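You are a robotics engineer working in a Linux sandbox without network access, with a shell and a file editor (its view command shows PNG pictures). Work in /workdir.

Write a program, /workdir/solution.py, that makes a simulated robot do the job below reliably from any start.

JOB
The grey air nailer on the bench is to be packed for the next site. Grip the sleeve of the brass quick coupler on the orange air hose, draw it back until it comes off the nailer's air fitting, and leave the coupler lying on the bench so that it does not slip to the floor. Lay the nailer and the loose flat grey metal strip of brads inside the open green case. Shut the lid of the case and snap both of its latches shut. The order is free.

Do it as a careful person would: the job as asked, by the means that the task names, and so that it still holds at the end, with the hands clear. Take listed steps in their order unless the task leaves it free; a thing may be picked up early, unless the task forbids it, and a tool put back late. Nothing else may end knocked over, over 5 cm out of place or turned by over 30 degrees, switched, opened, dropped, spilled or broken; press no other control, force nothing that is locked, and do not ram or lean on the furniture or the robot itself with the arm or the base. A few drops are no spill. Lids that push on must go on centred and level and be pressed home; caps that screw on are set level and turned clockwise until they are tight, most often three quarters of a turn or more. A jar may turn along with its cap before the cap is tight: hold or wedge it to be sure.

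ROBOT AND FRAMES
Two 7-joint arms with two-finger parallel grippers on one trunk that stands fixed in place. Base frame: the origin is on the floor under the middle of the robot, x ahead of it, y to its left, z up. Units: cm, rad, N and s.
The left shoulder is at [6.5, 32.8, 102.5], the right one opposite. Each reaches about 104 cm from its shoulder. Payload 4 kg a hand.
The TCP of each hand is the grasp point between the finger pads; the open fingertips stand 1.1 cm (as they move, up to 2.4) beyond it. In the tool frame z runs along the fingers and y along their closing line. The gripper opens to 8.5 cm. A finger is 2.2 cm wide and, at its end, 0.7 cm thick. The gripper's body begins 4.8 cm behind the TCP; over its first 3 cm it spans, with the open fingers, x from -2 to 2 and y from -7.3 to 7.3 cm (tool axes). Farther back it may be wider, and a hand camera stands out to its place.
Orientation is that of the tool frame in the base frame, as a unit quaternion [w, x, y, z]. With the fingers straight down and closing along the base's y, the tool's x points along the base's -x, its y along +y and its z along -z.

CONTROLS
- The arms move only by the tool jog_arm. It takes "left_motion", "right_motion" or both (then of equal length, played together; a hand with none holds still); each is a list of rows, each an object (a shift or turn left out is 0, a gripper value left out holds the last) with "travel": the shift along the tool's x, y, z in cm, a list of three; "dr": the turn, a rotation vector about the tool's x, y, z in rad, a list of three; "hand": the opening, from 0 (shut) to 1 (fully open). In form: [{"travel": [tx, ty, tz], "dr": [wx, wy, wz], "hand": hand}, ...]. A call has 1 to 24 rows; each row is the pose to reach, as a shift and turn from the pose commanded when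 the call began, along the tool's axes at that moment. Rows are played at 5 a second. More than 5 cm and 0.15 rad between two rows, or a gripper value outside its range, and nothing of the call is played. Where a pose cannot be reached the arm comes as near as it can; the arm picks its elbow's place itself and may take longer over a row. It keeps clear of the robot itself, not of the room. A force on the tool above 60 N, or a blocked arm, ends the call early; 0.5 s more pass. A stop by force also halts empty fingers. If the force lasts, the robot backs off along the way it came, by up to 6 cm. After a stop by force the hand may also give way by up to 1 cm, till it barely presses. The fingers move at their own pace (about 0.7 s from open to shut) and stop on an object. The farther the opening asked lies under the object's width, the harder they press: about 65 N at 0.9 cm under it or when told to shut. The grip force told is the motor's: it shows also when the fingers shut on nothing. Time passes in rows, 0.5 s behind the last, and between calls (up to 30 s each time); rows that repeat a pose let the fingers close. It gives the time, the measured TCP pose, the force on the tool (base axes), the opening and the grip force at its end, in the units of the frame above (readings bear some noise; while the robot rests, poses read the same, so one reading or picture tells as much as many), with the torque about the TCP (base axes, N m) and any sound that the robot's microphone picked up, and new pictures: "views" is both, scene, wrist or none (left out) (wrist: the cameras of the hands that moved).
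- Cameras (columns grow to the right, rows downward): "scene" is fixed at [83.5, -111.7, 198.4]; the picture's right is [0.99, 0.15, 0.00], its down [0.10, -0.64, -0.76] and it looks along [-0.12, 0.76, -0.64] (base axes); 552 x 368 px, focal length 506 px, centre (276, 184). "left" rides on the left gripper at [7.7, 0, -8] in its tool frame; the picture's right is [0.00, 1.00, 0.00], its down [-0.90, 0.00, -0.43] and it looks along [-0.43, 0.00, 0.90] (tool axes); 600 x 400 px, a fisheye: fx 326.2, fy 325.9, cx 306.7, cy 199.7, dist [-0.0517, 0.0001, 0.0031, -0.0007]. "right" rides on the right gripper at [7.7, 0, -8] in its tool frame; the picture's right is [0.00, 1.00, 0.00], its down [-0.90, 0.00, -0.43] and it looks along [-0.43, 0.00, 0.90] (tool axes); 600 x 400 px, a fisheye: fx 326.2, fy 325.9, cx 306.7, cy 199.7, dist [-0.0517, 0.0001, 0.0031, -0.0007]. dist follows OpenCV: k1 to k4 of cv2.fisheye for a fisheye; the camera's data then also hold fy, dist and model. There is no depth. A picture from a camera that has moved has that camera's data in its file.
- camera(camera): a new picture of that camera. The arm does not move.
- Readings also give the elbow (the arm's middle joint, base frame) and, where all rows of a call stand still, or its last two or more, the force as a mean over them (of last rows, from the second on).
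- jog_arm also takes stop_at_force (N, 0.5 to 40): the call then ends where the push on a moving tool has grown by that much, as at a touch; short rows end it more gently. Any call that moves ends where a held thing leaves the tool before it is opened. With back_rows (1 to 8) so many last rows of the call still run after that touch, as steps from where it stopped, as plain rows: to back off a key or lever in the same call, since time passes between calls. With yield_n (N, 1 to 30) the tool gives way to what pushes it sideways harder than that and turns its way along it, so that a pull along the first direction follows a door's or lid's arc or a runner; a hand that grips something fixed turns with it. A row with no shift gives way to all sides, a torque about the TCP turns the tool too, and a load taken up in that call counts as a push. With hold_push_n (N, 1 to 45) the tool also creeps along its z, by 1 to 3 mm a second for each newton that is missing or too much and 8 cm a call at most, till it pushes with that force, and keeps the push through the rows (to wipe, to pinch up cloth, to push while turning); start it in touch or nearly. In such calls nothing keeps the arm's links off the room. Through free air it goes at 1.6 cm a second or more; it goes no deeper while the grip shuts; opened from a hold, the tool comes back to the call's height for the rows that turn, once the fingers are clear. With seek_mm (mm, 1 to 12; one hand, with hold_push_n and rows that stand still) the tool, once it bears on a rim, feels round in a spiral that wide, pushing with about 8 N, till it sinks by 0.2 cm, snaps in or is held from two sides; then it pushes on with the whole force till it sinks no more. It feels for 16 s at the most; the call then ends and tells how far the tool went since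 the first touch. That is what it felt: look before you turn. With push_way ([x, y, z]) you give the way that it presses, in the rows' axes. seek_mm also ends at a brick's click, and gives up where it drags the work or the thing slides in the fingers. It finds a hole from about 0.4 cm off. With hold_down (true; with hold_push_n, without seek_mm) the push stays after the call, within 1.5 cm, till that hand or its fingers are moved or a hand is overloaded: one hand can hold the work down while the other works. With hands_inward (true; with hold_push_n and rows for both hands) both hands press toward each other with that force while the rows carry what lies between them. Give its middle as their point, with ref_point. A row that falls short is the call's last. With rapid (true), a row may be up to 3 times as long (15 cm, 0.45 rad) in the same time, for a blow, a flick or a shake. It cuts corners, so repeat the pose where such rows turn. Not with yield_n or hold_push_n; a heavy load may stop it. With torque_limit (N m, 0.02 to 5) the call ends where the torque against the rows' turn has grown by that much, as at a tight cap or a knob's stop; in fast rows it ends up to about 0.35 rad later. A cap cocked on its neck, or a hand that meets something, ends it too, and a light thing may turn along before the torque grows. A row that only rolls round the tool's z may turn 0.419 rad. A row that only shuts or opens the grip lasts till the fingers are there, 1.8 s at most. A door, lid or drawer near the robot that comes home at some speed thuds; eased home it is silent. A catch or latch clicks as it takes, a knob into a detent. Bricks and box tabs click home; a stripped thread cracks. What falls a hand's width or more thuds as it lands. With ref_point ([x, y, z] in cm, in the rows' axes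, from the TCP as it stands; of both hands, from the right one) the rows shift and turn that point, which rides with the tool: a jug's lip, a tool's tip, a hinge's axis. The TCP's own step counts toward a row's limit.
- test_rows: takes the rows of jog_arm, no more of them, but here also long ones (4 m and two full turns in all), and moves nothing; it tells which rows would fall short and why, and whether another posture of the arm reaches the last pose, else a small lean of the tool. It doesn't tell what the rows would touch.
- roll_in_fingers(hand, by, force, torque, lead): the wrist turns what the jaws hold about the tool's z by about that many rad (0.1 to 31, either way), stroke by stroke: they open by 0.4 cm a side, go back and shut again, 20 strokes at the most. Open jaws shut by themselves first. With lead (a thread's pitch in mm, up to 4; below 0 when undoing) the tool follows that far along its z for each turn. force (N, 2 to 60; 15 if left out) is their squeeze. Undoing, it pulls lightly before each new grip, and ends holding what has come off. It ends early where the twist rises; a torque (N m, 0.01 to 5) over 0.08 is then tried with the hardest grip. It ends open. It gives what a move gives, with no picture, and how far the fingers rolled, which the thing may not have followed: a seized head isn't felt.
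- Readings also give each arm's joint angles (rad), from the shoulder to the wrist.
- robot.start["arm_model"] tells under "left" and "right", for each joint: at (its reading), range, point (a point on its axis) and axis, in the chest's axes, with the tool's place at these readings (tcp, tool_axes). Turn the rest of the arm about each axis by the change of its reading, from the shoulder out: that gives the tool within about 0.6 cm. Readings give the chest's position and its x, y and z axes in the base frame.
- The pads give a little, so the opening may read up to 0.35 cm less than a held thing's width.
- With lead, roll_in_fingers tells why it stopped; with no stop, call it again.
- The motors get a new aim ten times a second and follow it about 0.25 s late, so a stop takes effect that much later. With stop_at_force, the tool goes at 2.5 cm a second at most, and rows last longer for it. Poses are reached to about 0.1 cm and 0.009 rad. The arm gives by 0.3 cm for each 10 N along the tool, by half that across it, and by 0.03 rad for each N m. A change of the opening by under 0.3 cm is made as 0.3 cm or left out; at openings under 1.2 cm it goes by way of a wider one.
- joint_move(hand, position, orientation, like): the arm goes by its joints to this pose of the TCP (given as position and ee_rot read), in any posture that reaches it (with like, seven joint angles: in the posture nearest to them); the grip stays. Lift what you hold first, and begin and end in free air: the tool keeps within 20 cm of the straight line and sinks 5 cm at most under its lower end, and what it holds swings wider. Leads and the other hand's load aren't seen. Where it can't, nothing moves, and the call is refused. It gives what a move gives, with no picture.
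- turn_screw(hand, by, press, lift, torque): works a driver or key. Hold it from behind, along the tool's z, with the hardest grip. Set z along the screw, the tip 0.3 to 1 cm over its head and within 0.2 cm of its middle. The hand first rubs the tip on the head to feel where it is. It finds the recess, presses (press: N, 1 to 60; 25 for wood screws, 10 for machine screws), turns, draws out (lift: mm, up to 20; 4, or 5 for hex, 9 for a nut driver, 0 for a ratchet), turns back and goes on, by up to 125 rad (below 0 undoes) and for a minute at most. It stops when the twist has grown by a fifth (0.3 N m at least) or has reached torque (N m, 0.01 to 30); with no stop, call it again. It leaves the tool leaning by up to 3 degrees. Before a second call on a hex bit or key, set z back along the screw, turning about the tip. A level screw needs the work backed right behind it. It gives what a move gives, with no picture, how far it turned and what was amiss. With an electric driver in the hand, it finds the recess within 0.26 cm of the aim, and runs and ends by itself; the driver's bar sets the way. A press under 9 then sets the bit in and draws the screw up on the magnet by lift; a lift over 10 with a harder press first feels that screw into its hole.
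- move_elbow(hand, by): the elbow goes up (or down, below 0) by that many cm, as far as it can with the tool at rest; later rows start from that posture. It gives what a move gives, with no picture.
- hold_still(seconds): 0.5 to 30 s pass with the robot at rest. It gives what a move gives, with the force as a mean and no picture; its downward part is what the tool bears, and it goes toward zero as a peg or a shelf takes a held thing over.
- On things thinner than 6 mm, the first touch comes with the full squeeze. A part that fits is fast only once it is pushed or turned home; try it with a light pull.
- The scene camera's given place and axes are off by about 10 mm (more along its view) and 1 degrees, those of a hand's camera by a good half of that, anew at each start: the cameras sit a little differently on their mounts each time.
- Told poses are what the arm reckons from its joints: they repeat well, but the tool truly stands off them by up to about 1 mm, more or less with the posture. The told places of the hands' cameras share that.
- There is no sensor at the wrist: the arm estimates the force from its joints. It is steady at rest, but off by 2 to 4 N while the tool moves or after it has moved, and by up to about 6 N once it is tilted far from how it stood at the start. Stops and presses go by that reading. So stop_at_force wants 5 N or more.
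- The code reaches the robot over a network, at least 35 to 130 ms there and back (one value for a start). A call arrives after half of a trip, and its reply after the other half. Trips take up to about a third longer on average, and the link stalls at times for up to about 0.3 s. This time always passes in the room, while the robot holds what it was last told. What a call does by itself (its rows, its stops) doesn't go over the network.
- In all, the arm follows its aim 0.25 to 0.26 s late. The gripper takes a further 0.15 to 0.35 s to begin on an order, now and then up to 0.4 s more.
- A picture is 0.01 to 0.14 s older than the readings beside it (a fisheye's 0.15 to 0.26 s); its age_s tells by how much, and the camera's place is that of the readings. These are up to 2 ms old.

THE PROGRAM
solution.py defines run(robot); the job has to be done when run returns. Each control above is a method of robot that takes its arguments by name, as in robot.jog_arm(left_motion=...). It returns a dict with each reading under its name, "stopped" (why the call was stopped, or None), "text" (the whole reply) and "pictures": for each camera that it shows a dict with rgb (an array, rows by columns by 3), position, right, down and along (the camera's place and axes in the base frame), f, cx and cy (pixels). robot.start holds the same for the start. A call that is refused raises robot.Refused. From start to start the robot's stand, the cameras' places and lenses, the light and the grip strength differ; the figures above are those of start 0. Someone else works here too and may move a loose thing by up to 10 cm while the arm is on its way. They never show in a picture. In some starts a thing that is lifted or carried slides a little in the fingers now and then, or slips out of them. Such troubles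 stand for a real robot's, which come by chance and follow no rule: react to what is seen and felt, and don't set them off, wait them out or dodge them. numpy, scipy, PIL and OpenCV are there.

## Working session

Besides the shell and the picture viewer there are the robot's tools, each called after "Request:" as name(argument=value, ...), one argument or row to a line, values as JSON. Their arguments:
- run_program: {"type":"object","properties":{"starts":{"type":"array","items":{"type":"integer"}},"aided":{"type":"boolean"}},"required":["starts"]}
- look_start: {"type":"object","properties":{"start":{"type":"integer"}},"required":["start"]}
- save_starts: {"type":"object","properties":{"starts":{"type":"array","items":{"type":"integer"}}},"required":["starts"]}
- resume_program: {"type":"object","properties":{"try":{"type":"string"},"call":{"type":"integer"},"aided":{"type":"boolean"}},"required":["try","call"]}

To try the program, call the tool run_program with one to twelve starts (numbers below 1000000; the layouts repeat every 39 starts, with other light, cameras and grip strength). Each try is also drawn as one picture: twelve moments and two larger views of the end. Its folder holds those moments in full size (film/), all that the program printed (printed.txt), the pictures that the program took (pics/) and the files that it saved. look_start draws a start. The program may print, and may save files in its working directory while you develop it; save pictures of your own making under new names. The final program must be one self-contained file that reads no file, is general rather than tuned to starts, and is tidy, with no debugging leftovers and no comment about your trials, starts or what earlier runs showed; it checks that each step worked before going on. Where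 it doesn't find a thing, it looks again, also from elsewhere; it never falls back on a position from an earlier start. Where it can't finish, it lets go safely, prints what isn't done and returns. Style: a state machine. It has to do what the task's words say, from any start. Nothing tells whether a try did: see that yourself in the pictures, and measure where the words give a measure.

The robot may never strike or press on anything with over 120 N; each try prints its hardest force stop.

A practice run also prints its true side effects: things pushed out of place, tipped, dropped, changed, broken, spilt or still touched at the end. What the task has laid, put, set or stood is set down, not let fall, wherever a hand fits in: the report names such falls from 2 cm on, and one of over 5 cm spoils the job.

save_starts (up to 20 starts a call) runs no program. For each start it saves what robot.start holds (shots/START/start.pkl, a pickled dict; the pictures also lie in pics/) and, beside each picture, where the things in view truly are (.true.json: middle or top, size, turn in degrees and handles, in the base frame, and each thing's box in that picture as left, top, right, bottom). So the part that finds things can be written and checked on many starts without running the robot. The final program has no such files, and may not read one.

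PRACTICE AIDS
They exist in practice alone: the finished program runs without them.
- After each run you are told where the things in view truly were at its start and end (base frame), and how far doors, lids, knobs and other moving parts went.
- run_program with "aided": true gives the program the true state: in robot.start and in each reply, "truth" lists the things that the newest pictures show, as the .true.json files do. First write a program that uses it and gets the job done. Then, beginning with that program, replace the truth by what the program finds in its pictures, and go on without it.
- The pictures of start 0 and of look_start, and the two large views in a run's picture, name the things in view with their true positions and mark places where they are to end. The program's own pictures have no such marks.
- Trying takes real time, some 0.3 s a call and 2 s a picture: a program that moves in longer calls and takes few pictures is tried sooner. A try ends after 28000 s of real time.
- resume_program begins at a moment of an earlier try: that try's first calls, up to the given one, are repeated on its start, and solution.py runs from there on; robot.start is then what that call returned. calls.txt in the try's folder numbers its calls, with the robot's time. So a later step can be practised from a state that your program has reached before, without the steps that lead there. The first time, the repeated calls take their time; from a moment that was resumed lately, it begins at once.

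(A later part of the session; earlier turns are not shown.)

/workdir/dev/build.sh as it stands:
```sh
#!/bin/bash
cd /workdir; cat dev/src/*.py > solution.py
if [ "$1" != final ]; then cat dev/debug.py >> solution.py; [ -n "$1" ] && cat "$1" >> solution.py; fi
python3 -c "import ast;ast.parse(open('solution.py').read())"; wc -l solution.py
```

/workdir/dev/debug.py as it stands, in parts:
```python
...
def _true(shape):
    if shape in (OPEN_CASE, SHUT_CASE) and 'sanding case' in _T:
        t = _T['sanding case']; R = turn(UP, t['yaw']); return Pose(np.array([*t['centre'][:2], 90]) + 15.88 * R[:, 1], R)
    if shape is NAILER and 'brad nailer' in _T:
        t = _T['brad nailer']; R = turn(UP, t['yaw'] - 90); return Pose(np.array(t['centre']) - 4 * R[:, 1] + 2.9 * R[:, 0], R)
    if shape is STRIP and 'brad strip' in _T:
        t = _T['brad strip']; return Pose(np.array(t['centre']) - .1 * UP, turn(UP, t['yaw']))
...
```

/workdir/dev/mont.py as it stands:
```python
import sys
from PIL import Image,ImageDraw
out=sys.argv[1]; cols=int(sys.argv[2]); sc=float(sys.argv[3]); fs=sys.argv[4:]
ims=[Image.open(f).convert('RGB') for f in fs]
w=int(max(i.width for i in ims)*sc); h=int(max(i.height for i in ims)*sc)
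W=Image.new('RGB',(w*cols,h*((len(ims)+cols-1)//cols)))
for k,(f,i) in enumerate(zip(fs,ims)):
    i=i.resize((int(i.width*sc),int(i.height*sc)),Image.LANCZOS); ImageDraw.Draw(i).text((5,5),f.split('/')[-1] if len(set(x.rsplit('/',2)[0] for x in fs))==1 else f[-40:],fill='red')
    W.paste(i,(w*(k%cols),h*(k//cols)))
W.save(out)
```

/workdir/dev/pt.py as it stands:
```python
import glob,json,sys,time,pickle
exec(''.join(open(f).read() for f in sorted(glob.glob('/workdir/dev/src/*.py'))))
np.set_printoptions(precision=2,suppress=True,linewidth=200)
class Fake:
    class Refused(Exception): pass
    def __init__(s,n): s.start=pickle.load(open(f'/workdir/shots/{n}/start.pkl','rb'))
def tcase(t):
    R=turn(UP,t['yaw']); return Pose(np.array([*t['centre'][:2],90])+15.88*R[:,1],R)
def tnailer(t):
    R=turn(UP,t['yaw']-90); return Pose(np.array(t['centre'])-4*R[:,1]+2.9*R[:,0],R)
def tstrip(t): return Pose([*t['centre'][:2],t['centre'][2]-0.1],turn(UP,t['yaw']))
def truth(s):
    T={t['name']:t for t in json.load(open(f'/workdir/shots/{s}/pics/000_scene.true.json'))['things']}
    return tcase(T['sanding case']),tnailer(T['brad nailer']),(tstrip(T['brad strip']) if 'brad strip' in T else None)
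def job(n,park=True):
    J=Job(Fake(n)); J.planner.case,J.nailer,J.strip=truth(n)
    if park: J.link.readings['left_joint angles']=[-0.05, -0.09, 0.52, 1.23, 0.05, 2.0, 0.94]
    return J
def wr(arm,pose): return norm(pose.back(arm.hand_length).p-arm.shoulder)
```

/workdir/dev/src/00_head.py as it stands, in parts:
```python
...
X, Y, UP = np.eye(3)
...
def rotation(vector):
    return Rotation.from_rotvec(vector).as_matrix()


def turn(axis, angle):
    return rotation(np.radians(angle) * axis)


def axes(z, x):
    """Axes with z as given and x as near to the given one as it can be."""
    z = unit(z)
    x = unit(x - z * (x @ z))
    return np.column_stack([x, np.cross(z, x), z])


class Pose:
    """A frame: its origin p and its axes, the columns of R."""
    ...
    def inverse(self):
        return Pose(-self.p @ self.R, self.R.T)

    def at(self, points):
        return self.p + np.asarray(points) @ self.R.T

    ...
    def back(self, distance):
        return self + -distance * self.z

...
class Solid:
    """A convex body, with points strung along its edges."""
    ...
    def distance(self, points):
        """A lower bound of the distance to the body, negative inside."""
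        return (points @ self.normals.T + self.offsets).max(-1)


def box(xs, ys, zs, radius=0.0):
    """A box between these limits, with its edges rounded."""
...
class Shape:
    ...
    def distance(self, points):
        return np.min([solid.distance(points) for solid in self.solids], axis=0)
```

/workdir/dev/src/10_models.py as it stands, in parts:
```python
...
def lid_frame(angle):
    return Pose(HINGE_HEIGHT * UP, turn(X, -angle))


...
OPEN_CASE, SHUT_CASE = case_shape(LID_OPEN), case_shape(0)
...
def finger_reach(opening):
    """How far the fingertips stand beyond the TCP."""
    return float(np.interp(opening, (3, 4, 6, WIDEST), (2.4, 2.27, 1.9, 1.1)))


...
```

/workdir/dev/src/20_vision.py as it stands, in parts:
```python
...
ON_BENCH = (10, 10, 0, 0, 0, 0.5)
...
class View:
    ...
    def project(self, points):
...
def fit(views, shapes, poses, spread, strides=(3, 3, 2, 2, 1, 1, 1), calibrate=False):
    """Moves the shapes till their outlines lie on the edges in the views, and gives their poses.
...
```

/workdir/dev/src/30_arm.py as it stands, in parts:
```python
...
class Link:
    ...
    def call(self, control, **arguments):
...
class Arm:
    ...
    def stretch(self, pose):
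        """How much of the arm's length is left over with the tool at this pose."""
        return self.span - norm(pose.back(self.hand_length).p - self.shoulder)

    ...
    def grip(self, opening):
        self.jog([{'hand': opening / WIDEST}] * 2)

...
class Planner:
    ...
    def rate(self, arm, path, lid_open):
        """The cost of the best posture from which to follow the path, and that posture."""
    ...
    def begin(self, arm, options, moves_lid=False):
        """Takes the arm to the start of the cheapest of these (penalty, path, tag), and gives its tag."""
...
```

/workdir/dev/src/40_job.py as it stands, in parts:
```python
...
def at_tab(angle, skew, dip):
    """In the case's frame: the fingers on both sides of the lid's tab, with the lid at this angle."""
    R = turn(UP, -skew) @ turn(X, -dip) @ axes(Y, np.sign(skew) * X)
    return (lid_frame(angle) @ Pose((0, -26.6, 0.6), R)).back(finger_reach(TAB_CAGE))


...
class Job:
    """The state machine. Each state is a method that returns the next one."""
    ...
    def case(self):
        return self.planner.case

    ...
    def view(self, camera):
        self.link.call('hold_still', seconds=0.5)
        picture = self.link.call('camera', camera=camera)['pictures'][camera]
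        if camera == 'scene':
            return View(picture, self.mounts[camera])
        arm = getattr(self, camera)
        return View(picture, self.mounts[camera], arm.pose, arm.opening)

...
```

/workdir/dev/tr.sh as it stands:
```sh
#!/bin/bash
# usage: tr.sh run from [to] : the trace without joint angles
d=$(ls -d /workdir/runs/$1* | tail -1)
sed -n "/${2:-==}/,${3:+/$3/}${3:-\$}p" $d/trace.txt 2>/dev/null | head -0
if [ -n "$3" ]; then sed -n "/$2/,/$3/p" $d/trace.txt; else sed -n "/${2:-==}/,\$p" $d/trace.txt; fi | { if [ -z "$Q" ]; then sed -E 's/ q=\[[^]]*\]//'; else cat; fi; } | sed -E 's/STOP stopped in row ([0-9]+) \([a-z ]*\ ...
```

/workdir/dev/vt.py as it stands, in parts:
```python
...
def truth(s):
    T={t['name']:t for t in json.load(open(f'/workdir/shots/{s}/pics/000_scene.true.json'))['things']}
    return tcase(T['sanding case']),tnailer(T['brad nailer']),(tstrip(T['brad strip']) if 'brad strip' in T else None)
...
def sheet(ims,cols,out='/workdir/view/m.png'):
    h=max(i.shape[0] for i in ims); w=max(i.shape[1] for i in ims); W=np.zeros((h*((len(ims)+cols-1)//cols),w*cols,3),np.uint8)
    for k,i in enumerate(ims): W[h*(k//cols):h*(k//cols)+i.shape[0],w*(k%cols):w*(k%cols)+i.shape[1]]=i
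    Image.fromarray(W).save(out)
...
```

```bash
cd /workdir && Q=1 W=230 dev/tr.sh 018 "== shut_lid" | awk '/== shut_lid/{n++} n==1||n>=7'
```

```text
== shut_lid after call 2 clock 349.8 cpu 1
  [3] joi 0 t=351.8 r p=[67.92, -15.17, 118.41] F=[-1.3, 0.2, 0.8] w=4.99 g=0.0 q=[0.26, 0.52, -0.03, 0.81, 0.02, 1.37, 0.77] 
    plan right [2.0, 2.2, 1.9]
  [4] jog 2 t=353.4 r p=[67.9, -15.18, 118.35] F=[-1.9, 0.2, 0.0] w=8.53 g=0.1 q=[0.26, 0.52, -0.03, 0.82, 0.02, 1.37, 0.77] 
    fit OPEN_CASE n=1 score 0.88 [84.75 -0.09 89.8 ] yaw -27.0 tilt 0.0 err [ 0.24  0.16 -0.2 ] -0.0
    fit SHUT_CASE n=1 score 0.48 [85.18  0.21 89.8 ] yaw -27.0 tilt 0.0 err [ 0.67  0.46 -0.2 ] 0.0
    fit OPEN_CASE n=1 score 0.88 [84.75 -0.09 89.8 ] yaw -27.0 tilt 0.0 err [ 0.24  0.16 -0.2 ] -0.0
  [9] joi 0 t=359.4 r p=[75.4, -8.48, 131.0] F=[-2.1, 2.3, -1.2] w=8.49 g=0.1 q=[0.47, 0.51, -0.02, 0.73, 0.4, 1.05, 0.0] 
  [10] joi 0 t=362.4 r p=[78.59, 3.08, 131.71] F=[-4.0, 2.7, 1.1] w=8.53 g=0.1 q=[0.68, 0.57, 0.14, 0.85, 0.58, 0.64, -0.75] 
    plan right [inf, inf, 7.9, 3.9]
  [11] jog 2 t=364.0 r p=[83.26, 3.9, 129.95] F=[-2.8, 3.3, 0.3] w=4.31 g=0.1 q=[0.61, 0.7, 0.1, 0.67, 0.52, 0.66, -0.68] 
  [12] jog 2 t=366.1 r p=[84.14, 4.02, 127.86] F=[-2.4, 2.7, 2.3] w=4.31 g=0.1 q=[0.61, 0.72, 0.12, 0.72, 0.53, 0.59, -0.71] TOUCH 2
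!! SETBACK shut_lid the fingers met the lid
== let_go after call 12 clock 366.1 cpu 1
== shut_lid after call 67 clock 452.9 cpu 3
  [68] joi 0 t=454.6 r p=[83.06, 0.7, 127.46] F=[-2.1, 1.7, 1.2] w=4.28 g=1.2 q=[0.61, 0.74, 0.13, 0.56, 0.46, 0.87, -0.71] 
  [69] joi 0 t=457.6 r p=[68.14, -15.0, 118.38] F=[-1.4, 1.6, 0.0] w=4.28 g=0.1 q=[0.26, 0.52, -0.04, 0.81, 0.02, 1.37, -0.8] 
      >> ['heard: thud']
      truth brad nailer [73.1, -9.7, 93.4] -28.0 90
    plan right [2.2, 2.0, 2.3, 1.7, 1.6, 1.8]
  [70] jog 2 t=459.3 r p=[68.14, -15.0, 118.37] F=[-1.3, 1.6, -0.1] w=8.53 g=0.0 q=[0.26, 0.52, -0.04, 0.81, 0.02, 1.37, -0.8] 
    fit OPEN_CASE n=1 score 0.48 [84.59  0.67 89.8 ] yaw -27.1 tilt 0.0 err [ 0.08  0.92 -0.2 ] -0.1
    fit SHUT_CASE n=1 score 0.95 [84.79 -0.28 89.8 ] yaw -26.9 tilt 0.0 err [ 0.28 -0.03 -0.2 ] 0.1
    fit SHUT_CASE n=1 score 0.95 [84.79 -0.28 89.8 ] yaw -26.9 tilt 0.0 err [ 0.28 -0.03 -0.2 ] 0.1
== raise_latch after call 74 clock 461.7 cpu 4
  [75] joi 0 t=469.1 r p=[66.16, -37.33, 125.34] F=[-1.8, 2.1, 0.7] w=8.53 g=0.0 q=[-0.31, 0.24, 0.14, 1.33, -0.88, 1.09, 1.34] 
  [76] joi 0 t=471.9 r p=[57.33, -30.56, 105.95] F=[-1.7, 2.4, 2.7] w=8.53 g=0.1 q=[-0.48, 0.44, -0.01, 1.69, -1.04, 1.26, 2.05] 
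    plan right [5.7, 6.7, 10.9]
    fit SHUT_CASE n=1 score 0.91 [84.79  0.33 89.8 ] yaw -26.8 tilt 0.0 err [ 0.28  0.58 -0.2 ] 0.2
  [79] jog 2 t=475.2 r p=[57.34, -30.55, 105.98] F=[-1.7, 2.0, 3.1] w=0.0 g=50.1 q=[-0.48, 0.44, -0.01, 1.69, -1.03, 1.26, 2.05] 
  [80] jog 4 t=476.7 r p=[57.37, -29.98, 94.08] F=[-1.9, 4.2, 1.3] w=0.0 g=49.9 q=[-0.5, 0.64, -0.05, 1.83, -1.14, 1.08, 2.36] 
  [81] jog 10 t=482.1 r p=[60.93, -23.04, 100.69] F=[-5.5, 0.3, 1.7] w=0.0 g=54.8 q=[-0.32, 0.53, -0.06, 1.74, -1.14, 1.04, 2.09] 
  [82] jog 4 t=483.7 r p=[58.02, -28.61, 112.44] F=[-2.2, 3.4, 1.3] w=0.0 g=50.5 q=[-0.44, 0.37, -0.01, 1.58, -1.0, 1.32, 1.86] 
== snap_latch after call 82 clock 483.7 cpu 4
  [83] joi 0 t=487.2 r p=[54.37, -23.28, 112.51] F=[-0.8, 2.5, -1.4] w=0.0 g=49.9 q=[0.04, 0.36, -0.09, 1.18, -0.12, 1.5, 2.22] 
  [84] joi 0 t=489.7 r p=[62.34, -18.97, 112.91] F=[-0.8, 0.4, -0.6] w=0.0 g=50.0 q=[0.32, 0.53, -0.05, 0.92, 0.21, 1.52, 2.33] 
    plan right [11.0, 10.6, 2.8, 2.3, 2.6, 2.1]
  [85] jog 2 t=491.6 r p=[62.29, -19.07, 112.91] F=[-0.2, -0.2, -2.2] w=4.65 g=0.1 q=[0.32, 0.52, -0.05, 0.92, 0.21, 1.52, 2.33] 
    fit SHUT_CASE n=1 score 0.65 [84.93 -0.14 89.8 ] yaw -27.1 tilt 0.0 err [ 0.42  0.11 -0.2 ] -0.1
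  [88] jog 2 t=494.0 r p=[62.35, -19.36, 105.43] F=[-1.1, 0.8, -0.7] w=4.65 g=0.1 q=[0.3, 0.52, -0.06, 1.17, 0.23, 1.27, 2.28] 
  [89] jog 2 t=496.5 r p=[62.4, -19.39, 102.12] F=[-2.7, 0.4, 1.6] w=4.68 g=0.1 q=[0.3, 0.54, -0.06, 1.25, 0.24, 1.18, 2.24] TOUCH 2
  [90] jog 2 t=497.5 r p=[62.46, -19.24, 102.04] F=[-2.5, 2.3, 9.0] w=4.71 g=1.7 q=[0.3, 0.53, -0.06, 1.26, 0.24, 1.16, 2.24] 
  [91] jog 2 t=498.6 r p=[62.56, -19.04, 101.93] F=[0.2, 3.6, 14.9] w=4.77 g=4.4 q=[0.3, 0.53, -0.06, 1.27, 0.24, 1.15, 2.24] 
  [92] jog 1 t=499.4 r p=[62.66, -18.93, 101.83] F=[1.2, 5.8, 16.8] w=4.8 g=5.7 q=[0.3, 0.53, -0.06, 1.28, 0.24, 1.13, 2.24] 
  [93] jog 1 t=500.2 r p=[62.75, -18.79, 101.76] F=[2.8, 6.8, 18.7] w=4.84 g=7.1 q=[0.3, 0.53, -0.06, 1.28, 0.24, 1.13, 2.23] 
      truth brad nailer [73.1, -9.7, 93.4] -27.0 90
  [94] jog 2 t=501.9 r p=[62.66, -18.86, 102.0] F=[1.1, 6.5, 20.2] w=4.25 g=7.1 q=[0.3, 0.52, -0.06, 1.28, 0.24, 1.13, 2.24] 
      truth brad strip [72.9, -11.3, 90.5] 63.0 0
  [95] jog 1 t=503.2 r p=[62.67, -18.84, 101.99] F=[0.2, 6.2, 24.3] w=4.15 g=10.2 q=[0.29, 0.52, -0.07, 1.29, 0.23, 1.12, 2.24] 
  [96] jog 1 t=504.0 r p=[62.67, -18.84, 101.98] F=[0.1, 6.2, 25.5] w=4.15 g=9.8 q=[0.29, 0.52, -0.07, 1.29, 0.23, 1.12, 2.24] 
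  [97] jog 2 t=506.5 r p=[62.73, -18.81, 102.06] F=[-2.8, -0.7, 2.6] w=3.81 g=0.5 q=[0.29, 0.52, -0.07, 1.29, 0.23, 1.12, 2.24] STOP stopped in row 2 (right hand): the held thing left the tool; the commanded pose is now the measur
      >> ['heard: click']
  [98] jog 3 t=507.8 r p=[62.77, -18.76, 103.43] F=[-2.2, 0.1, -0.1] w=3.75 g=0.8 q=[0.29, 0.52, -0.08, 1.25, 0.23, 1.16, 2.24] 
  [99] jog 3 t=509.0 r p=[62.4, -19.36, 112.89] F=[-1.8, 0.8, 0.4] w=4.65 g=0.1 q=[0.29, 0.53, -0.09, 0.92, 0.24, 1.52, 2.31] 
== raise_latch after call 99 clock 509.0 cpu 4
  [100] joi 0 t=512.3 r p=[82.83, -39.52, 119.59] F=[-1.7, 3.3, 1.8] w=4.65 g=0.0 q=[-0.35, 0.77, -0.1, 0.58, -0.57, 1.21, 1.88] 
  [101] joi 0 t=515.0 r p=[76.67, -40.11, 106.1] F=[-0.2, 1.8, 3.2] w=4.65 g=0.0 q=[-0.47, 0.97, -0.0, 0.67, -0.96, 1.52, 1.62] 
    plan right [5.3, 5.3, 5.4]
    fit SHUT_CASE n=1 score 0.90 [84.75  0.28 89.8 ] yaw -27.1 tilt 0.0 err [ 0.24  0.53 -0.2 ] -0.1
  [104] jog 2 t=518.0 r p=[76.66, -40.13, 106.09] F=[-0.2, 1.9, 3.3] w=0.0 g=51.0 q=[-0.47, 0.97, -0.0, 0.67, -0.96, 1.52, 1.62] 
  [105] jog 4 t=519.6 r p=[76.37, -39.75, 94.0] F=[-3.1, 2.2, 3.0] w=0.0 g=50.8 q=[-0.47, 1.05, -0.01, 0.9, -0.99, 1.35, 1.89] 
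  [106] jog 10 t=525.0 r p=[80.05, -32.82, 100.71] F=[-4.5, 0.0, 2.0] w=0.0 g=55.0 q=[-0.35, 1.01, -0.01, 0.77, -0.97, 1.34, 1.66] 
  [107] jog 4 t=526.8 r p=[77.14, -38.3, 112.39] F=[-2.7, 2.7, 1.7] w=0.0 g=50.0 q=[-0.44, 0.96, -0.03, 0.49, -0.94, 1.6, 1.46] 
== snap_latch after call 107 clock 526.8 cpu 4
  [108] joi 0 t=529.5 r p=[79.98, -27.32, 113.66] F=[-2.1, 1.5, 0.5] w=0.0 g=50.2 q=[-0.08, 0.95, 0.41, 0.23, -0.87, 1.64, 2.0] 
  [109] joi 0 t=532.1 r p=[81.0, -28.56, 113.0] F=[-2.7, 0.3, -1.2] w=0.0 g=50.4 q=[0.19, 1.01, 0.88, 0.04, -0.58, 1.7, 2.61] 
    plan right [inf, inf, inf, inf, 14.2, 14.1]
  [110] jog 2 t=533.8 r p=[81.01, -28.57, 112.98] F=[-2.7, 0.3, -0.9] w=4.65 g=0.1 q=[0.19, 1.01, 0.88, 0.04, -0.58, 1.7, 2.61] 
    fit SHUT_CASE n=1 score 0.76 [84.54  0.02 89.8 ] yaw -27.0 tilt 0.0 err [ 0.03  0.27 -0.2 ] 0.0
  [113] jog 2 t=536.8 r p=[80.8, -28.83, 105.42] F=[-1.8, 1.5, -0.7] w=4.65 g=0.1 q=[0.43, 0.91, 0.9, 0.68, -0.5, 1.29, 2.76] 
  [114] jog 2 t=539.3 r p=[80.81, -28.85, 102.19] F=[-1.6, 0.5, 1.3] w=4.65 g=0.1 q=[0.46, 0.92, 0.88, 0.79, -0.48, 1.18, 2.76] TOUCH 2
  [115] jog 2 t=540.4 r p=[80.95, -28.72, 102.12] F=[-2.7, 1.9, 7.5] w=4.68 g=1.7 q=[0.46, 0.92, 0.88, 0.8, -0.48, 1.16, 2.76] 
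  [116] jog 2 t=541.4 r p=[81.07, -28.59, 102.06] F=[-2.0, 2.4, 12.1] w=4.71 g=3.0 q=[0.47, 0.91, 0.88, 0.82, -0.49, 1.14, 2.77] 
  [117] jog 2 t=542.5 r p=[81.16, -28.44, 101.96] F=[0.4, 4.4, 15.2] w=4.77 g=4.5 q=[0.47, 0.91, 0.87, 0.83, -0.49, 1.12, 2.77] 
  [118] jog 1 t=543.3 r p=[81.19, -28.4, 101.93] F=[0.7, 5.1, 18.1] w=4.77 g=4.8 q=[0.47, 0.9, 0.87, 0.84, -0.49, 1.11, 2.77] 
  [119] jog 2 t=544.7 r p=[81.11, -28.35, 102.08] F=[-0.4, 4.5, 19.7] w=4.15 g=6.4 q=[0.47, 0.9, 0.87, 0.84, -0.49, 1.12, 2.77] 
  [120] jog 1 t=545.6 r p=[81.11, -28.35, 102.08] F=[-1.1, 4.9, 22.4] w=4.15 g=7.2 q=[0.48, 0.9, 0.87, 0.85, -0.49, 1.1, 2.77] 
      truth brad nailer [73.1, -9.7, 93.4] -28.0 90
  [121] jog 1 t=546.4 r p=[81.11, -28.35, 102.07] F=[-2.0, 4.7, 24.2] w=4.15 g=7.0 q=[0.48, 0.9, 0.87, 0.86, -0.49, 1.1, 2.77] 
  [122] jog 1 t=547.2 r p=[81.12, -28.34, 102.06] F=[-2.4, 4.8, 25.0] w=4.15 g=8.1 q=[0.48, 0.9, 0.87, 0.86, -0.49, 1.1, 2.77] 
  [123] jog 2 t=549.8 r p=[81.21, -28.28, 102.08] F=[-4.6, 0.4, 1.1] w=3.72 g=1.8 q=[0.48, 0.89, 0.86, 0.86, -0.48, 1.09, 2.77] STOP stopped in row 2 (right hand): the held thing left the tool; the commanded pose is now the measur
      >> ['heard: click']
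      truth brad nailer [73.1, -9.7, 93.4] -27.0 90
  [124] jog 3 t=551.2 r p=[81.35, -28.24, 103.41] F=[-3.2, 1.0, -1.9] w=3.69 g=0.1 q=[0.46, 0.89, 0.86, 0.81, -0.47, 1.13, 2.76] 
      truth brad strip [72.9, -11.2, 90.5] 63.0 0
  [125] jog 3 t=552.6 r p=[80.81, -28.91, 112.92] F=[-0.6, 2.6, -0.8] w=4.56 g=0.0 q=[0.24, 0.96, 0.8, 0.18, -0.47, 1.62, 2.65] 
== withdraw after call 125 clock 552.6 cpu 5
  [126] joi 0 t=558.4 r p=[26.53, -48.73, 126.5] F=[0.9, 0.2, -0.6] w=4.56 g=0.1 q=[-0.16, -0.09, 0.43, 1.22, 0.04, 2.0, 0.95] 
    plan right [11.5, 11.3, 11.7]
```

View /workdir/runs/018_start0/film.png

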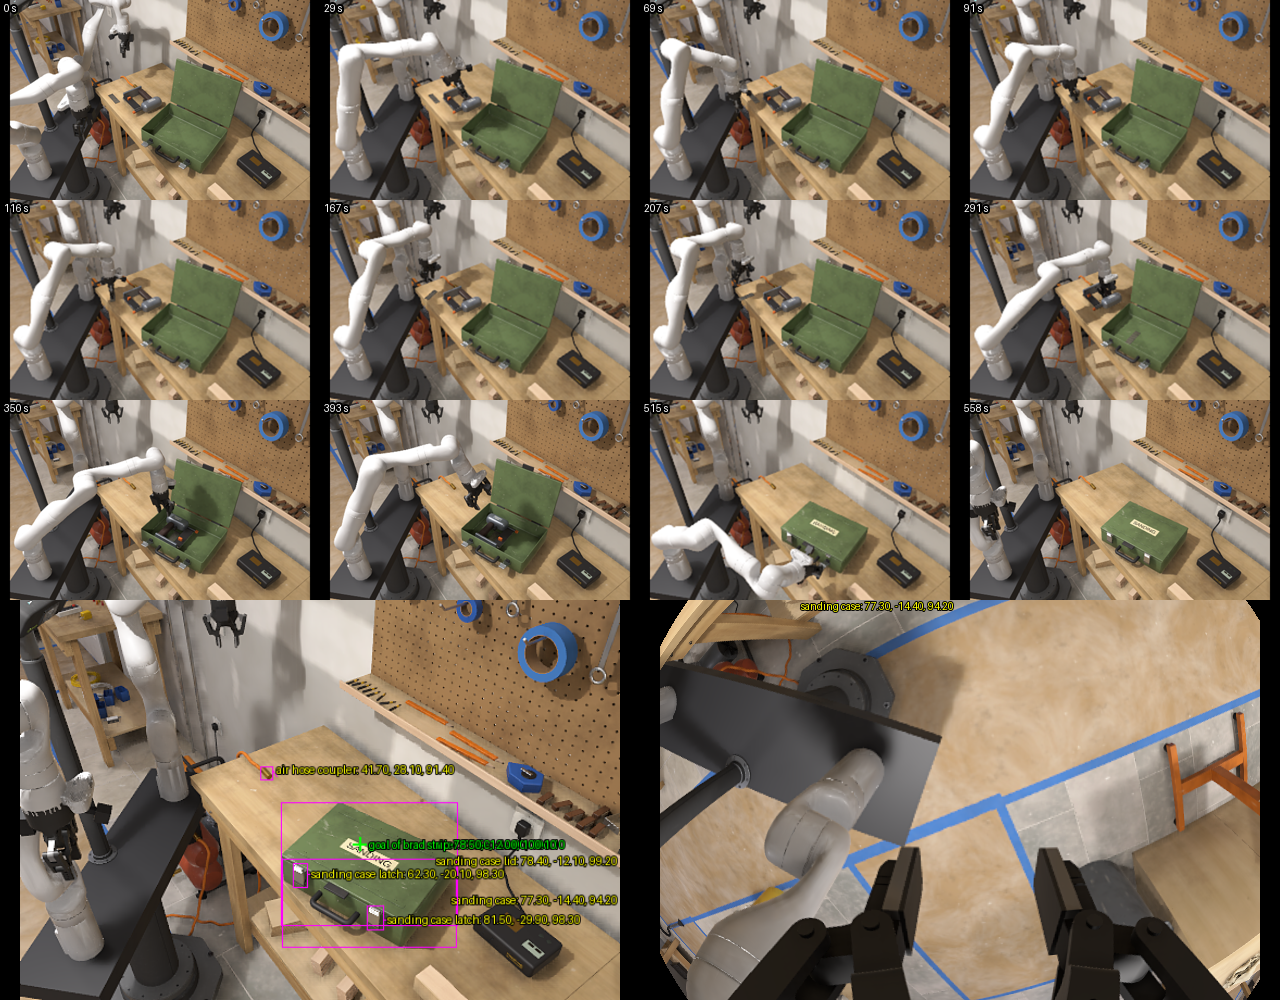

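```bash
cd /workdir && cat > dev/x3.py <<'E'

def run(robot):
    J=Job(robot); r=J.right
    J.link.call('hold_still',seconds=0.5); J.link.call('camera',camera='scene')
    C=J.planner.case=_true(OPEN_CASE)
    r.grip(8.5)
    tab=C@lid_frame(100)@Pose((0,-27.6,0.8))
    for skew,dip,d in ((0,-85,9),(72,-38,7),(40,-65,7)):
        J.planner.begin(r,[(0,[(C@at_tab(100,skew+1e-3,dip)).back(d)+2*UP],None)])
        J.view('right')
E
dev/build.sh dev/x3.py; ls runs/018_start0/pics | grep png | tr '\n' ' '
```

```text
1209 solution.py
246_right.png 248_scene.png 252_right.png 254_scene.png 263_right.png 266_scene.png 275_right.png 277_scene.png 286_right.png 288_scene.png 297_right.png 299_scene.png 308_right.png 310_scene.png 319_right.png 321_scene.png 325_right.png 335_right.png 352_right.png 361_right.png 
```

Request:
resume_program(
  try="017_start0",
  call=208,
  aided=true,
)

```text
start 0: the program ran to its end; ended at 373 s after 14 calls; force stops 0; side effects: none; picture: runs/019_start0/film.png
truly, at the start (base frame, cm): air hose coupler middle [44.6, 25.4, 93.0], turned -135.0 degrees; brad nailer middle [50.5, 13.9, 93.0], turned -135.0 degrees; sanding case middle [77.3, -14.4, 94.2], turned -27.0 degrees; brad strip middle [32.5, 15.6, 90.1], turned 135.0 degrees; sanding case lid middle [85.8, 2.4, 111.7], turned to 100.0 degrees (shut 0.0, open 100.0); sanding case latch middle [61.3, -21.9, 95.7], turned to 70.0 degrees (shut 0.0, open 70.0); sanding case latch middle [80.6, -31.7, 95.7], turned to 70.0 degrees (shut 0.0, open 70.0); nailer magazine cover middle [44.9, 10.5, 93.8], slid to 0.0 (shut 0.0, open 12.5); nailer trigger middle [52.7, 12.7, 93.0], slid to -0.0 (shut 0.0, open 0.7); driver bit middle [71.6, 34.6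, 121.5], turned 43.0 degrees; driver bit middle [74.5, 30.6, 121.5], turned 42.0 degrees; nailer safety nose middle [48.8, 2.1, 93.0], slid to -0.0 (shut 0.0, open 0.7); driver bit middle [79.0, 26.2, 121.5], turned 21.0 degrees
truly, at the end (base frame, cm): air hose coupler middle [41.7, 28.1, 91.4], turned -135.0 degrees; brad nailer middle [73.1, -9.7, 93.4], turned -27.0 degrees; sanding case middle [77.3, -14.4, 94.2], turned -27.0 degrees; brad strip middle [72.9, -11.2, 90.5], turned 63.0 degrees; sanding case lid middle [85.8, 2.4, 111.7], turned to 100.0 degrees (shut 0.0, open 100.0); sanding case latch middle [61.3, -21.9, 95.7], turned to 70.0 degrees (shut 0.0, open 70.0); sanding case latch middle [80.6, -31.7, 95.7], turned to 70.0 degrees (shut 0.0, open 70.0); carpenter pencil middle [99.2, 4.8, 121.6], turned -39.0 degrees; carpenter pencil middle [102.1, 7.7, 121.6], turned -45.0 degrees; driver bit middle [81.1, 23.9, 121.5], turned 52.0 degrees; carpenter pencil middle [90.4, 21.9, 121.6], turned -43.0 degrees; driver bit middle [79.0, 26.2, 121.5], turned 21.0 degrees; electrical tape middle [95.5, 16.3, 152.6], turned -27.0 degrees; chalk reel middle [111.7, -4.4, 122.8], turned -50.0 degrees; driver bit middle [77.0, 29.5, 121.5], turned 64.0 degrees; driver bit middle [74.5, 30.6, 121.5], turned 42.0 degrees
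truly, parts that move: sanding case lid turns from 0 (shut) to 100 (open) degrees: 100 at the start, 100 to 100 on the way, 100 at the end; sanding case latch turns from 0 (shut) to 70 (open) degrees: 70 at the start, 70 to 70 on the way, 70 at the end; sanding case latch turns from 0 (shut) to 70 (open) degrees: 70 at the start, 70 to 70 on the way, 70 at the end; nailer magazine cover slides from 0 (shut) to 125 (open) mm: 0 at the start, 0 to 0 on the way, 0 at the end; nailer trigger slides from 0 (shut) to 7 (open) mm: -0 at the start, -0 to -0 on the way, -0 at the end; nailer safety nose slides from 0 (shut) to 7 (open) mm: -0 at the start, -0 to -0 on the way, -0 at the end
```

```bash
cd /workdir && ls runs/019_start0/pics | grep png | tr '\n' ' '; python3 dev/mont.py view/m.png 3 1.0 $(ls runs/019_start0/pics/*right.png | tail -3) runs/018_start0/pics/{325,335,361}_right.png
```

```text
247_right.png 249_scene.png 253_right.png 257_right.png 262_right.png 
```

View /workdir/view/m.png

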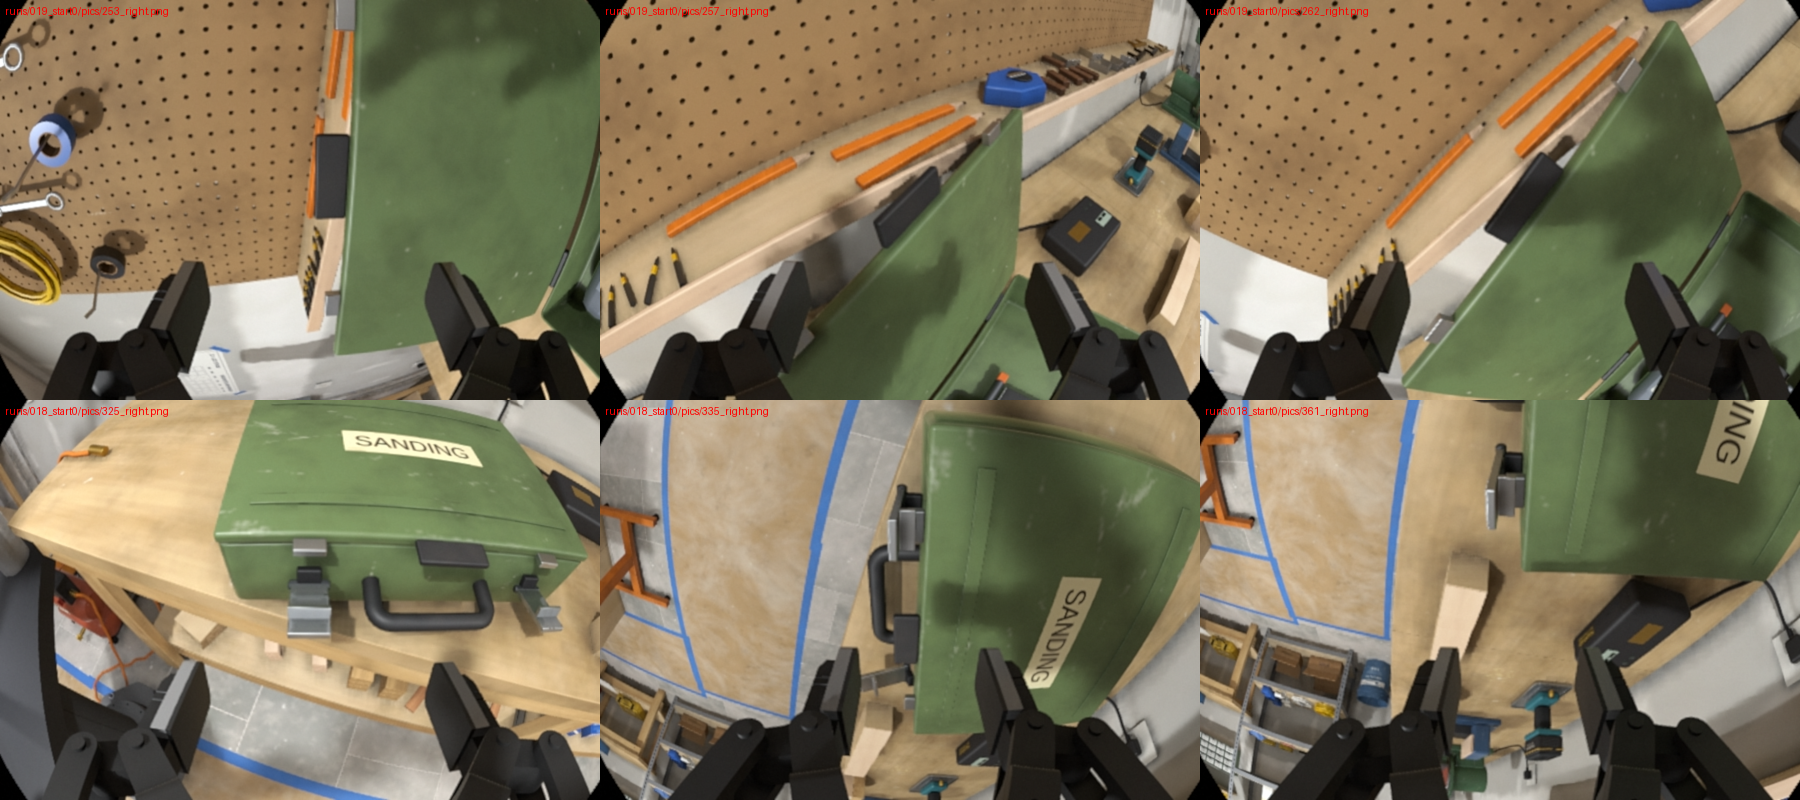

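```bash
cd /workdir && cat > /tmp/t.py <<'E'
exec(open('/workdir/dev/vt.py').read())
C,N,S=truth(0); m=Pose((-0.46,-0.01,0.17),rotation(np.radians([.74,-.12,-.59])))
C=C+np.array([0.2,0.1,-0.15])
def wire(im,v,F,xs,ys,zs,sc,col):
    c=np.array(list(itertools.product(xs,ys,zs)),float)
    for i in range(8):
        for j in range(i):
            if (c[i]!=c[j]).sum()==1:
                uv=(v.project(F.at(np.linspace(c[i],c[j],12)))+.5)*sc
                cv2.polylines(im,[uv.astype(np.int32)],False,col,1)
ims=[]
for f,ang,cen in (('019_start0/pics/253',100,(330,170)),('019_start0/pics/257',100,(310,205)),('019_start0/pics/262',100,(325,200)),('018_start0/pics/325',0,(410,165)),('018_start0/pics/335',0,(300,190)),('019_start0/pics/262',100,(260,320))):
    v=view(f'/workdir/runs/{f}_right.png',m); sc=3
    Cf=fit([v],[OPEN_CASE if ang else SHUT_CASE],[C],ON_BENCH,(1,1,1))[0] if ang==0 else C
    im=cv2.resize(v.lens['rgb'],None,fx=sc,fy=sc,interpolation=cv2.INTER_CUBIC); F=Cf@lid_frame(ang)
    wire(im,v,F,(-3,3),(-28.7,-26.4),(0.55,1.15),sc,(0,255,255))
    wire(im,v,F,(-18,18),(-26.4,-.2),(0,1.15),sc,(255,255,0))
    for x in (-10.8,10.8): wire(im,v,F,(x-1.2,x+1.2),(-27.9,-26.4),(0.3,0.9),sc,(255,0,255))
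    x,y=np.array(cen)*sc; ims.append(im[max(y-220,0):y+220,max(x-330,0):x+330])
sheet(ims,3)
E
python3 /tmp/t.py
```

```text
(no output)
```

View /workdir/view/m.png

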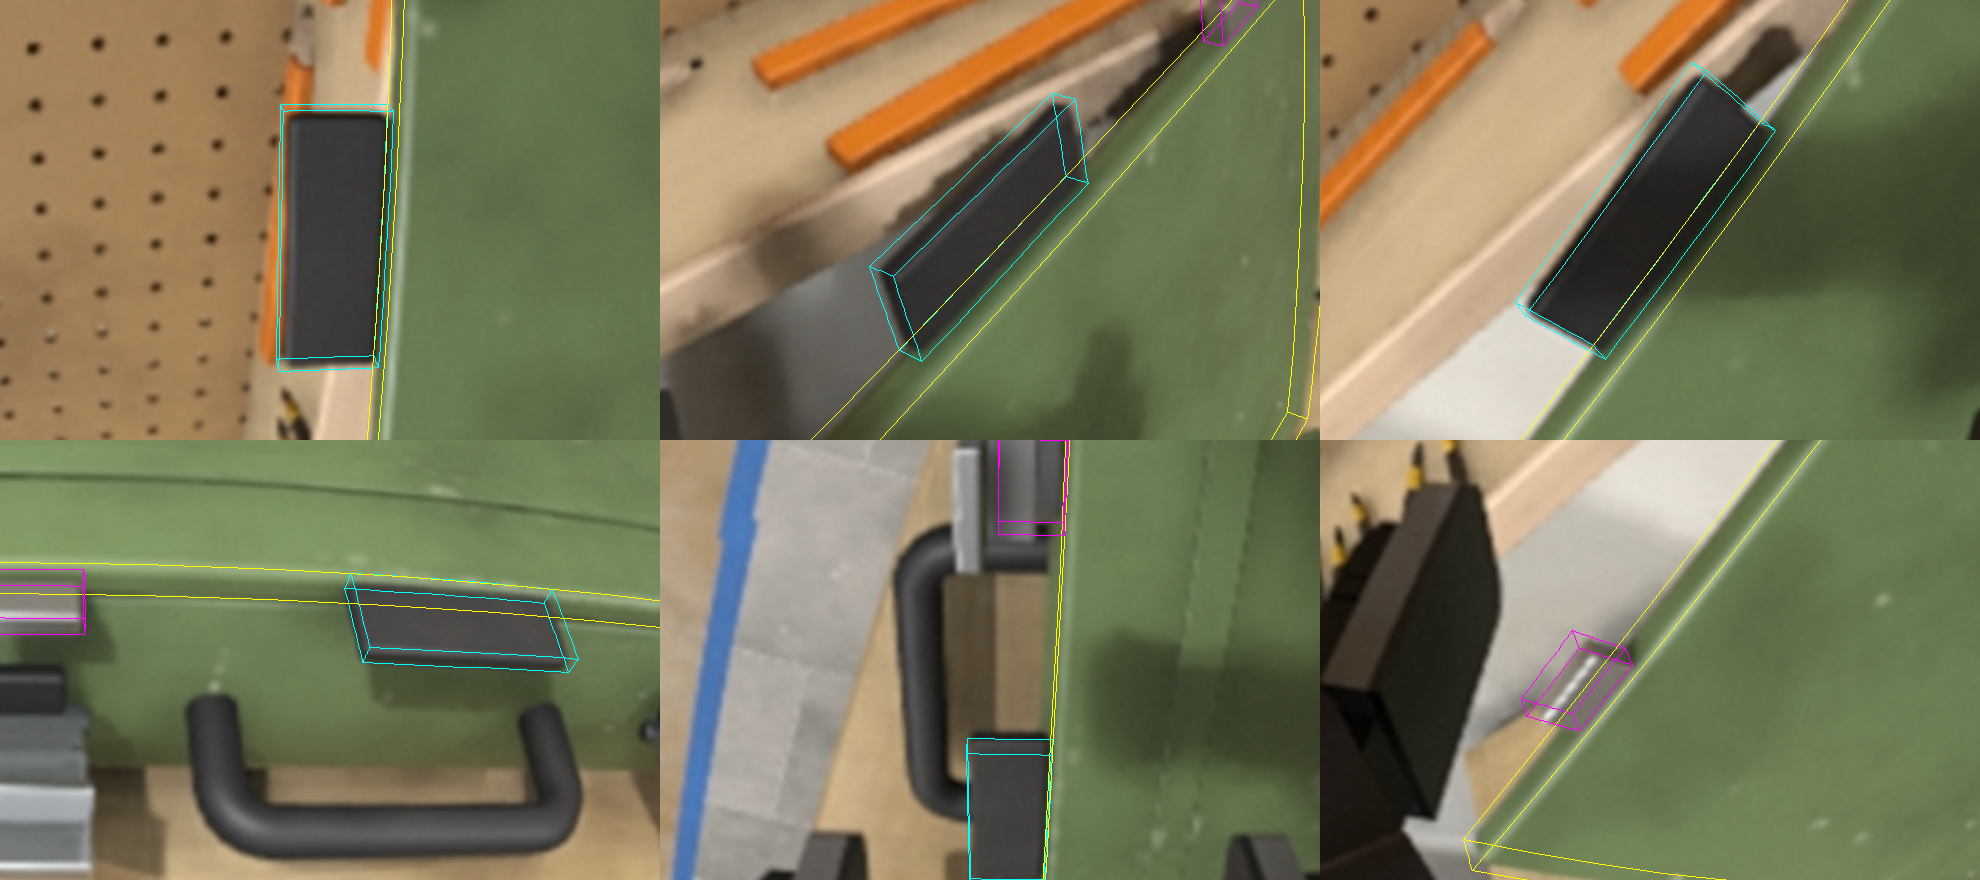

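```bash
cd /workdir && cat > dev/p2.py <<'E'
exec(open('/workdir/dev/pt.py').read())
LID=[Solid(box((-18,18),(-26.4,-.2),(0,1.15)),99),Solid(box((-3,3),(-28.7,-26.4),(.55,1.15)),99)]+[Solid(box((x-1.2,x+1.2),(-27.8,-26.4),(.3,.9)),99) for x in (-10.8,10.8)]
BASE=[Solid(box((-18,18),(-26.4,-.2),(0,8.55)),99),Solid(box((-5.6,5.6),(-31.5,-26.4),(3.4,5.0)),99)]+[Solid(box((x-1.6,x+1.6),(-32,-26.4),(5,8)),99) for x in (-10.8,10.8)]
def grid(xs,ys,zs,h=.25):
    return np.array(list(itertools.product(*[np.linspace(a,b,max(2,int(abs(b-a)/h)+1)) for a,b in (xs,ys,zs)])))
def hand(o):
    t=finger_reach(o); P=[]
    for s in (-1,1):
        P.append(grid((-1.1,1.1),(s*o/2,s*(o/2+.75)),(t-3.75,t)))
        for k in np.linspace(0,1,8):
            P.append(grid((-1.4,1.4),(s*(o/2+.3),s*(o/2+1.4+1.9*k)),(t-3.2-1.4*k,)*2,.4))
            a=o/2+.3+(1.3-o/2)*k
            P.append(grid((-1.95,1.95),(s*a,s*(o/2+3.3+(6.8-o/2-3.3)*k)),(t-4.6-5*k,)*2,.4))
    for z in np.arange(-8,-26,-1.):
        a=np.linspace(0,6.28,40); P.append(np.c_[3.9*np.cos(a),4.5*np.sin(a),a*0+z])
    P.append(grid((5,10),(-2.5,2.5),(-11,-7),1))
    return np.vstack(P)
def dist(solids,P): return min(s.distance(P).min() for s in solids)
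def play(H,ang):
    d=lambda a: dist(LID,lid_frame(a).inverse().at(H))
    if d(ang)<0: 
        free=[a for a in ang+np.arange(-4,4.1,.25) if d(a)>0]
        if not free: return 'JAM'
        a0=min(free,key=lambda a:abs(a-ang))
    else: a0=ang
    lo=next((a for a in np.arange(a0,ang-16,-.25) if d(a)<0),-99); hi=next((a for a in np.arange(a0,ang+16,.25) if d(a)<0),199)
    return f'{lo-ang:5.1f}/{hi-ang:4.1f}'
def tab(angle,skew,dip,x,y,z,o):
    R = turn(UP, -skew) @ turn(X, -dip) @ axes(Y, np.sign(skew) * X)
    return (lid_frame(angle) @ Pose((x,y,z), R)).back(finger_reach(o))
if __name__=='__main__':
  Js={n:job(n) for n in (0,1)}
  for o,keys in [(4.3,{100:(78,-30,0.3,-27.9,1.4),80:(70,-20,0,-27.5,1.1),40:(40,5,0,-26.6,.6),0:(12,28,0,-26.6,.6)}),
                 (4.3,{100:(78,-28,0.0,-27.8,1.5),0:(12,28,0,-26.6,.6)})]:
    P=hand(o); ks=sorted(keys); print(o,keys); arc=[]
    for ang in (100,90,80,70,60,45,30,15,6,3,0):
        par=[np.interp(ang,ks,[keys[k][i] for k in ks]) for i in range(5)]
        T=tab(ang,*par,o); H=T.at(P); F=lid_frame(ang); arc.append(T)
        print(ang,'clear %.2f base %.2f'%(dist(LID,F.inverse().at(H)),dist(BASE,H)),'|',*[play(H+d,ang) for d in (0,-.6*F.y,.5*F.y,.7*X,-.7*X)],'| stretch %.1f'%Js[0].right.stretch(Js[0].case@T))
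    for n,J in Js.items(): print('cost',n,J.planner.rate(J.right,[J.case@T for T in arc],False))
    T=arc[0]; F=lid_frame(100)
    print('entry',[round(dist(LID,F.inverse().at((T+-k*F.y).at(P))),2) for k in (0,.5,1,2,3,4)], [round(dist(LID,F.inverse().at(T.back(k).at(P))),2) for k in (0,.5,1,2,3,4,6,8)])
E
python3 dev/p2.py
```

```text
4.3 {100: (78, -30, 0.3, -27.9, 1.4), 80: (70, -20, 0, -27.5, 1.1), 40: (40, 5, 0, -26.6, 0.6), 0: (12, 28, 0, -26.6, 0.6)}
100 clear 0.18 base 26.08 |  -2.2/ 1.8  -2.2/ 1.8 JAM  -2.2/ 1.0  -2.2/ 2.5 | stretch 4.1
90 clear 0.48 base 26.35 |  -1.5/ 2.0  -2.8/ 2.2  -0.5/ 2.0  -1.5/ 1.5  -1.5/ 2.8 | stretch 7.4
80 clear 0.44 base 25.18 |  -2.2/ 2.2  -3.0/ 2.5  -1.0/ 2.2  -2.2/ 1.8  -2.2/ 2.8 | stretch 10.7
70 clear 0.81 base 23.58 |  -2.5/ 2.8  -3.5/ 2.8  -2.5/ 2.5  -2.5/ 2.5  -2.5/ 3.0 | stretch 12.8
60 clear 1.28 base 21.43 |  -3.0/ 3.0  -3.8/ 3.2  -3.0/ 3.0  -3.0/ 3.0  -3.0/ 3.2 | stretch 15.1
45 clear 1.41 base 16.87 |  -3.2/ 3.5  -4.0/ 3.5  -3.2/ 3.5  -3.2/ 3.5  -3.2/ 3.5 | stretch 18.7
30 clear 1.23 base 11.33 |  -3.2/ 3.5  -3.5/ 3.5  -3.0/ 3.5  -3.2/ 3.5  -3.2/ 3.5 | stretch 22.0
15 clear 0.97 base 4.99 |  -2.8/ 3.2  -3.2/ 3.2  -2.5/ 3.5  -2.8/ 3.2  -2.8/ 3.2 | stretch 23.6
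6 clear 0.85 base 1.11 |  -2.5/ 3.2  -3.0/ 3.2  -2.0/ 3.2  -2.5/ 3.2  -2.5/ 3.2 | stretch 23.3
3 clear 0.77 base 0.89 |  -2.5/ 3.2  -3.2/ 3.0  -2.0/ 3.2  -2.5/ 3.2  -2.5/ 3.2 | stretch 23.0
0 clear 0.79 base 0.96 |  -2.5/ 3.0  -3.0/ 3.0  -2.0/ 3.2  -2.5/ 3.0  -2.5/ 3.0 | stretch 22.5
cost 0 (np.float64(5.093640918360086), array([ 0.76,  0.83,  0.39,  0.65,  0.61,  0.63, -0.88]))
cost 1 (np.float64(9.576246131351901), array([-1.99, -0.68, -1.23,  1.83, -0.94,  0.28,  0.37]))
entry [np.float64(0.18), np.float64(0.51), np.float64(0.61), np.float64(0.84), np.float64(1.01), np.float64(1.82)] [np.float64(0.18), np.float64(0.2), np.float64(0.19), np.float64(0.21), np.float64(0.22), np.float64(0.17), np.float64(0.58), np.float64(0.9)]
4.3 {100: (78, -28, 0.0, -27.8, 1.5), 0: (12, 28, 0, -26.6, 0.6)}
100 clear 0.05 base 25.94 |  -1.2/ 2.5  -2.0/ 2.8 JAM  -1.2/ 1.8  -1.2/-0.2 | stretch 3.6
90 clear 0.48 base 26.33 |  -1.5/ 3.0  -2.5/ 3.0  -0.2/ 2.8  -1.5/ 2.2  -1.5/ 3.5 | stretch 5.6
80 clear 0.74 base 25.61 |  -1.8/ 3.2  -2.8/ 3.2  -1.8/ 3.0  -1.8/ 2.8  -1.8/ 3.5 | stretch 7.8
70 clear 0.88 base 24.13 |  -2.0/ 3.5  -3.0/ 3.8  -2.0/ 3.5  -2.0/ 3.2  -2.0/ 3.8 | stretch 10.2
60 clear 1.00 base 21.94 |  -2.2/ 3.8  -3.2/ 4.0  -2.2/ 3.8  -2.2/ 3.8  -2.2/ 4.0 | stretch 13.0
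45 clear 1.08 base 17.46 |  -3.2/ 4.2  -3.2/ 4.2  -2.5/ 4.2  -3.2/ 4.2  -3.2/ 4.2 | stretch 17.4
30 clear 1.09 base 11.77 |  -2.8/ 4.0  -3.2/ 4.0  -2.8/ 4.0  -2.8/ 4.0  -3.0/ 4.0 | stretch 21.3
15 clear 0.92 base 5.18 |  -2.8/ 3.5  -3.2/ 3.5  -2.2/ 3.8  -2.8/ 3.5  -2.8/ 3.5 | stretch 23.3
6 clear 0.81 base 1.17 |  -2.5/ 3.2  -3.2/ 3.2  -2.0/ 3.5  -2.5/ 3.2  -2.5/ 3.2 | stretch 23.2
3 clear 0.77 base 0.93 |  -2.5/ 3.2  -3.2/ 3.2  -2.0/ 3.2  -2.5/ 3.2  -2.5/ 3.2 | stretch 22.9
0 clear 0.79 base 0.96 |  -2.5/ 3.0  -3.0/ 3.0  -2.0/ 3.2  -2.5/ 3.0  -2.5/ 3.0 | stretch 22.5
cost 0 (np.float64(5.06119785831658), array([ 0.75,  0.85,  0.32,  0.6 ,  0.71,  0.7 , -0.93]))
cost 1 (np.float64(8.56667924242686), array([-2.06, -0.84, -1.13,  1.81, -1.15,  0.45,  0.47]))
entry [np.float64(0.05), np.float64(0.48), np.float64(0.8), np.float64(0.84), np.float64(0.95), np.float64(1.74)] [np.float64(0.05), np.float64(0.07), np.float64(0.12), np.float64(0.07), np.float64(0.08), np.float64(0.05), np.float64(0.44), np.float64(0.77)]
```

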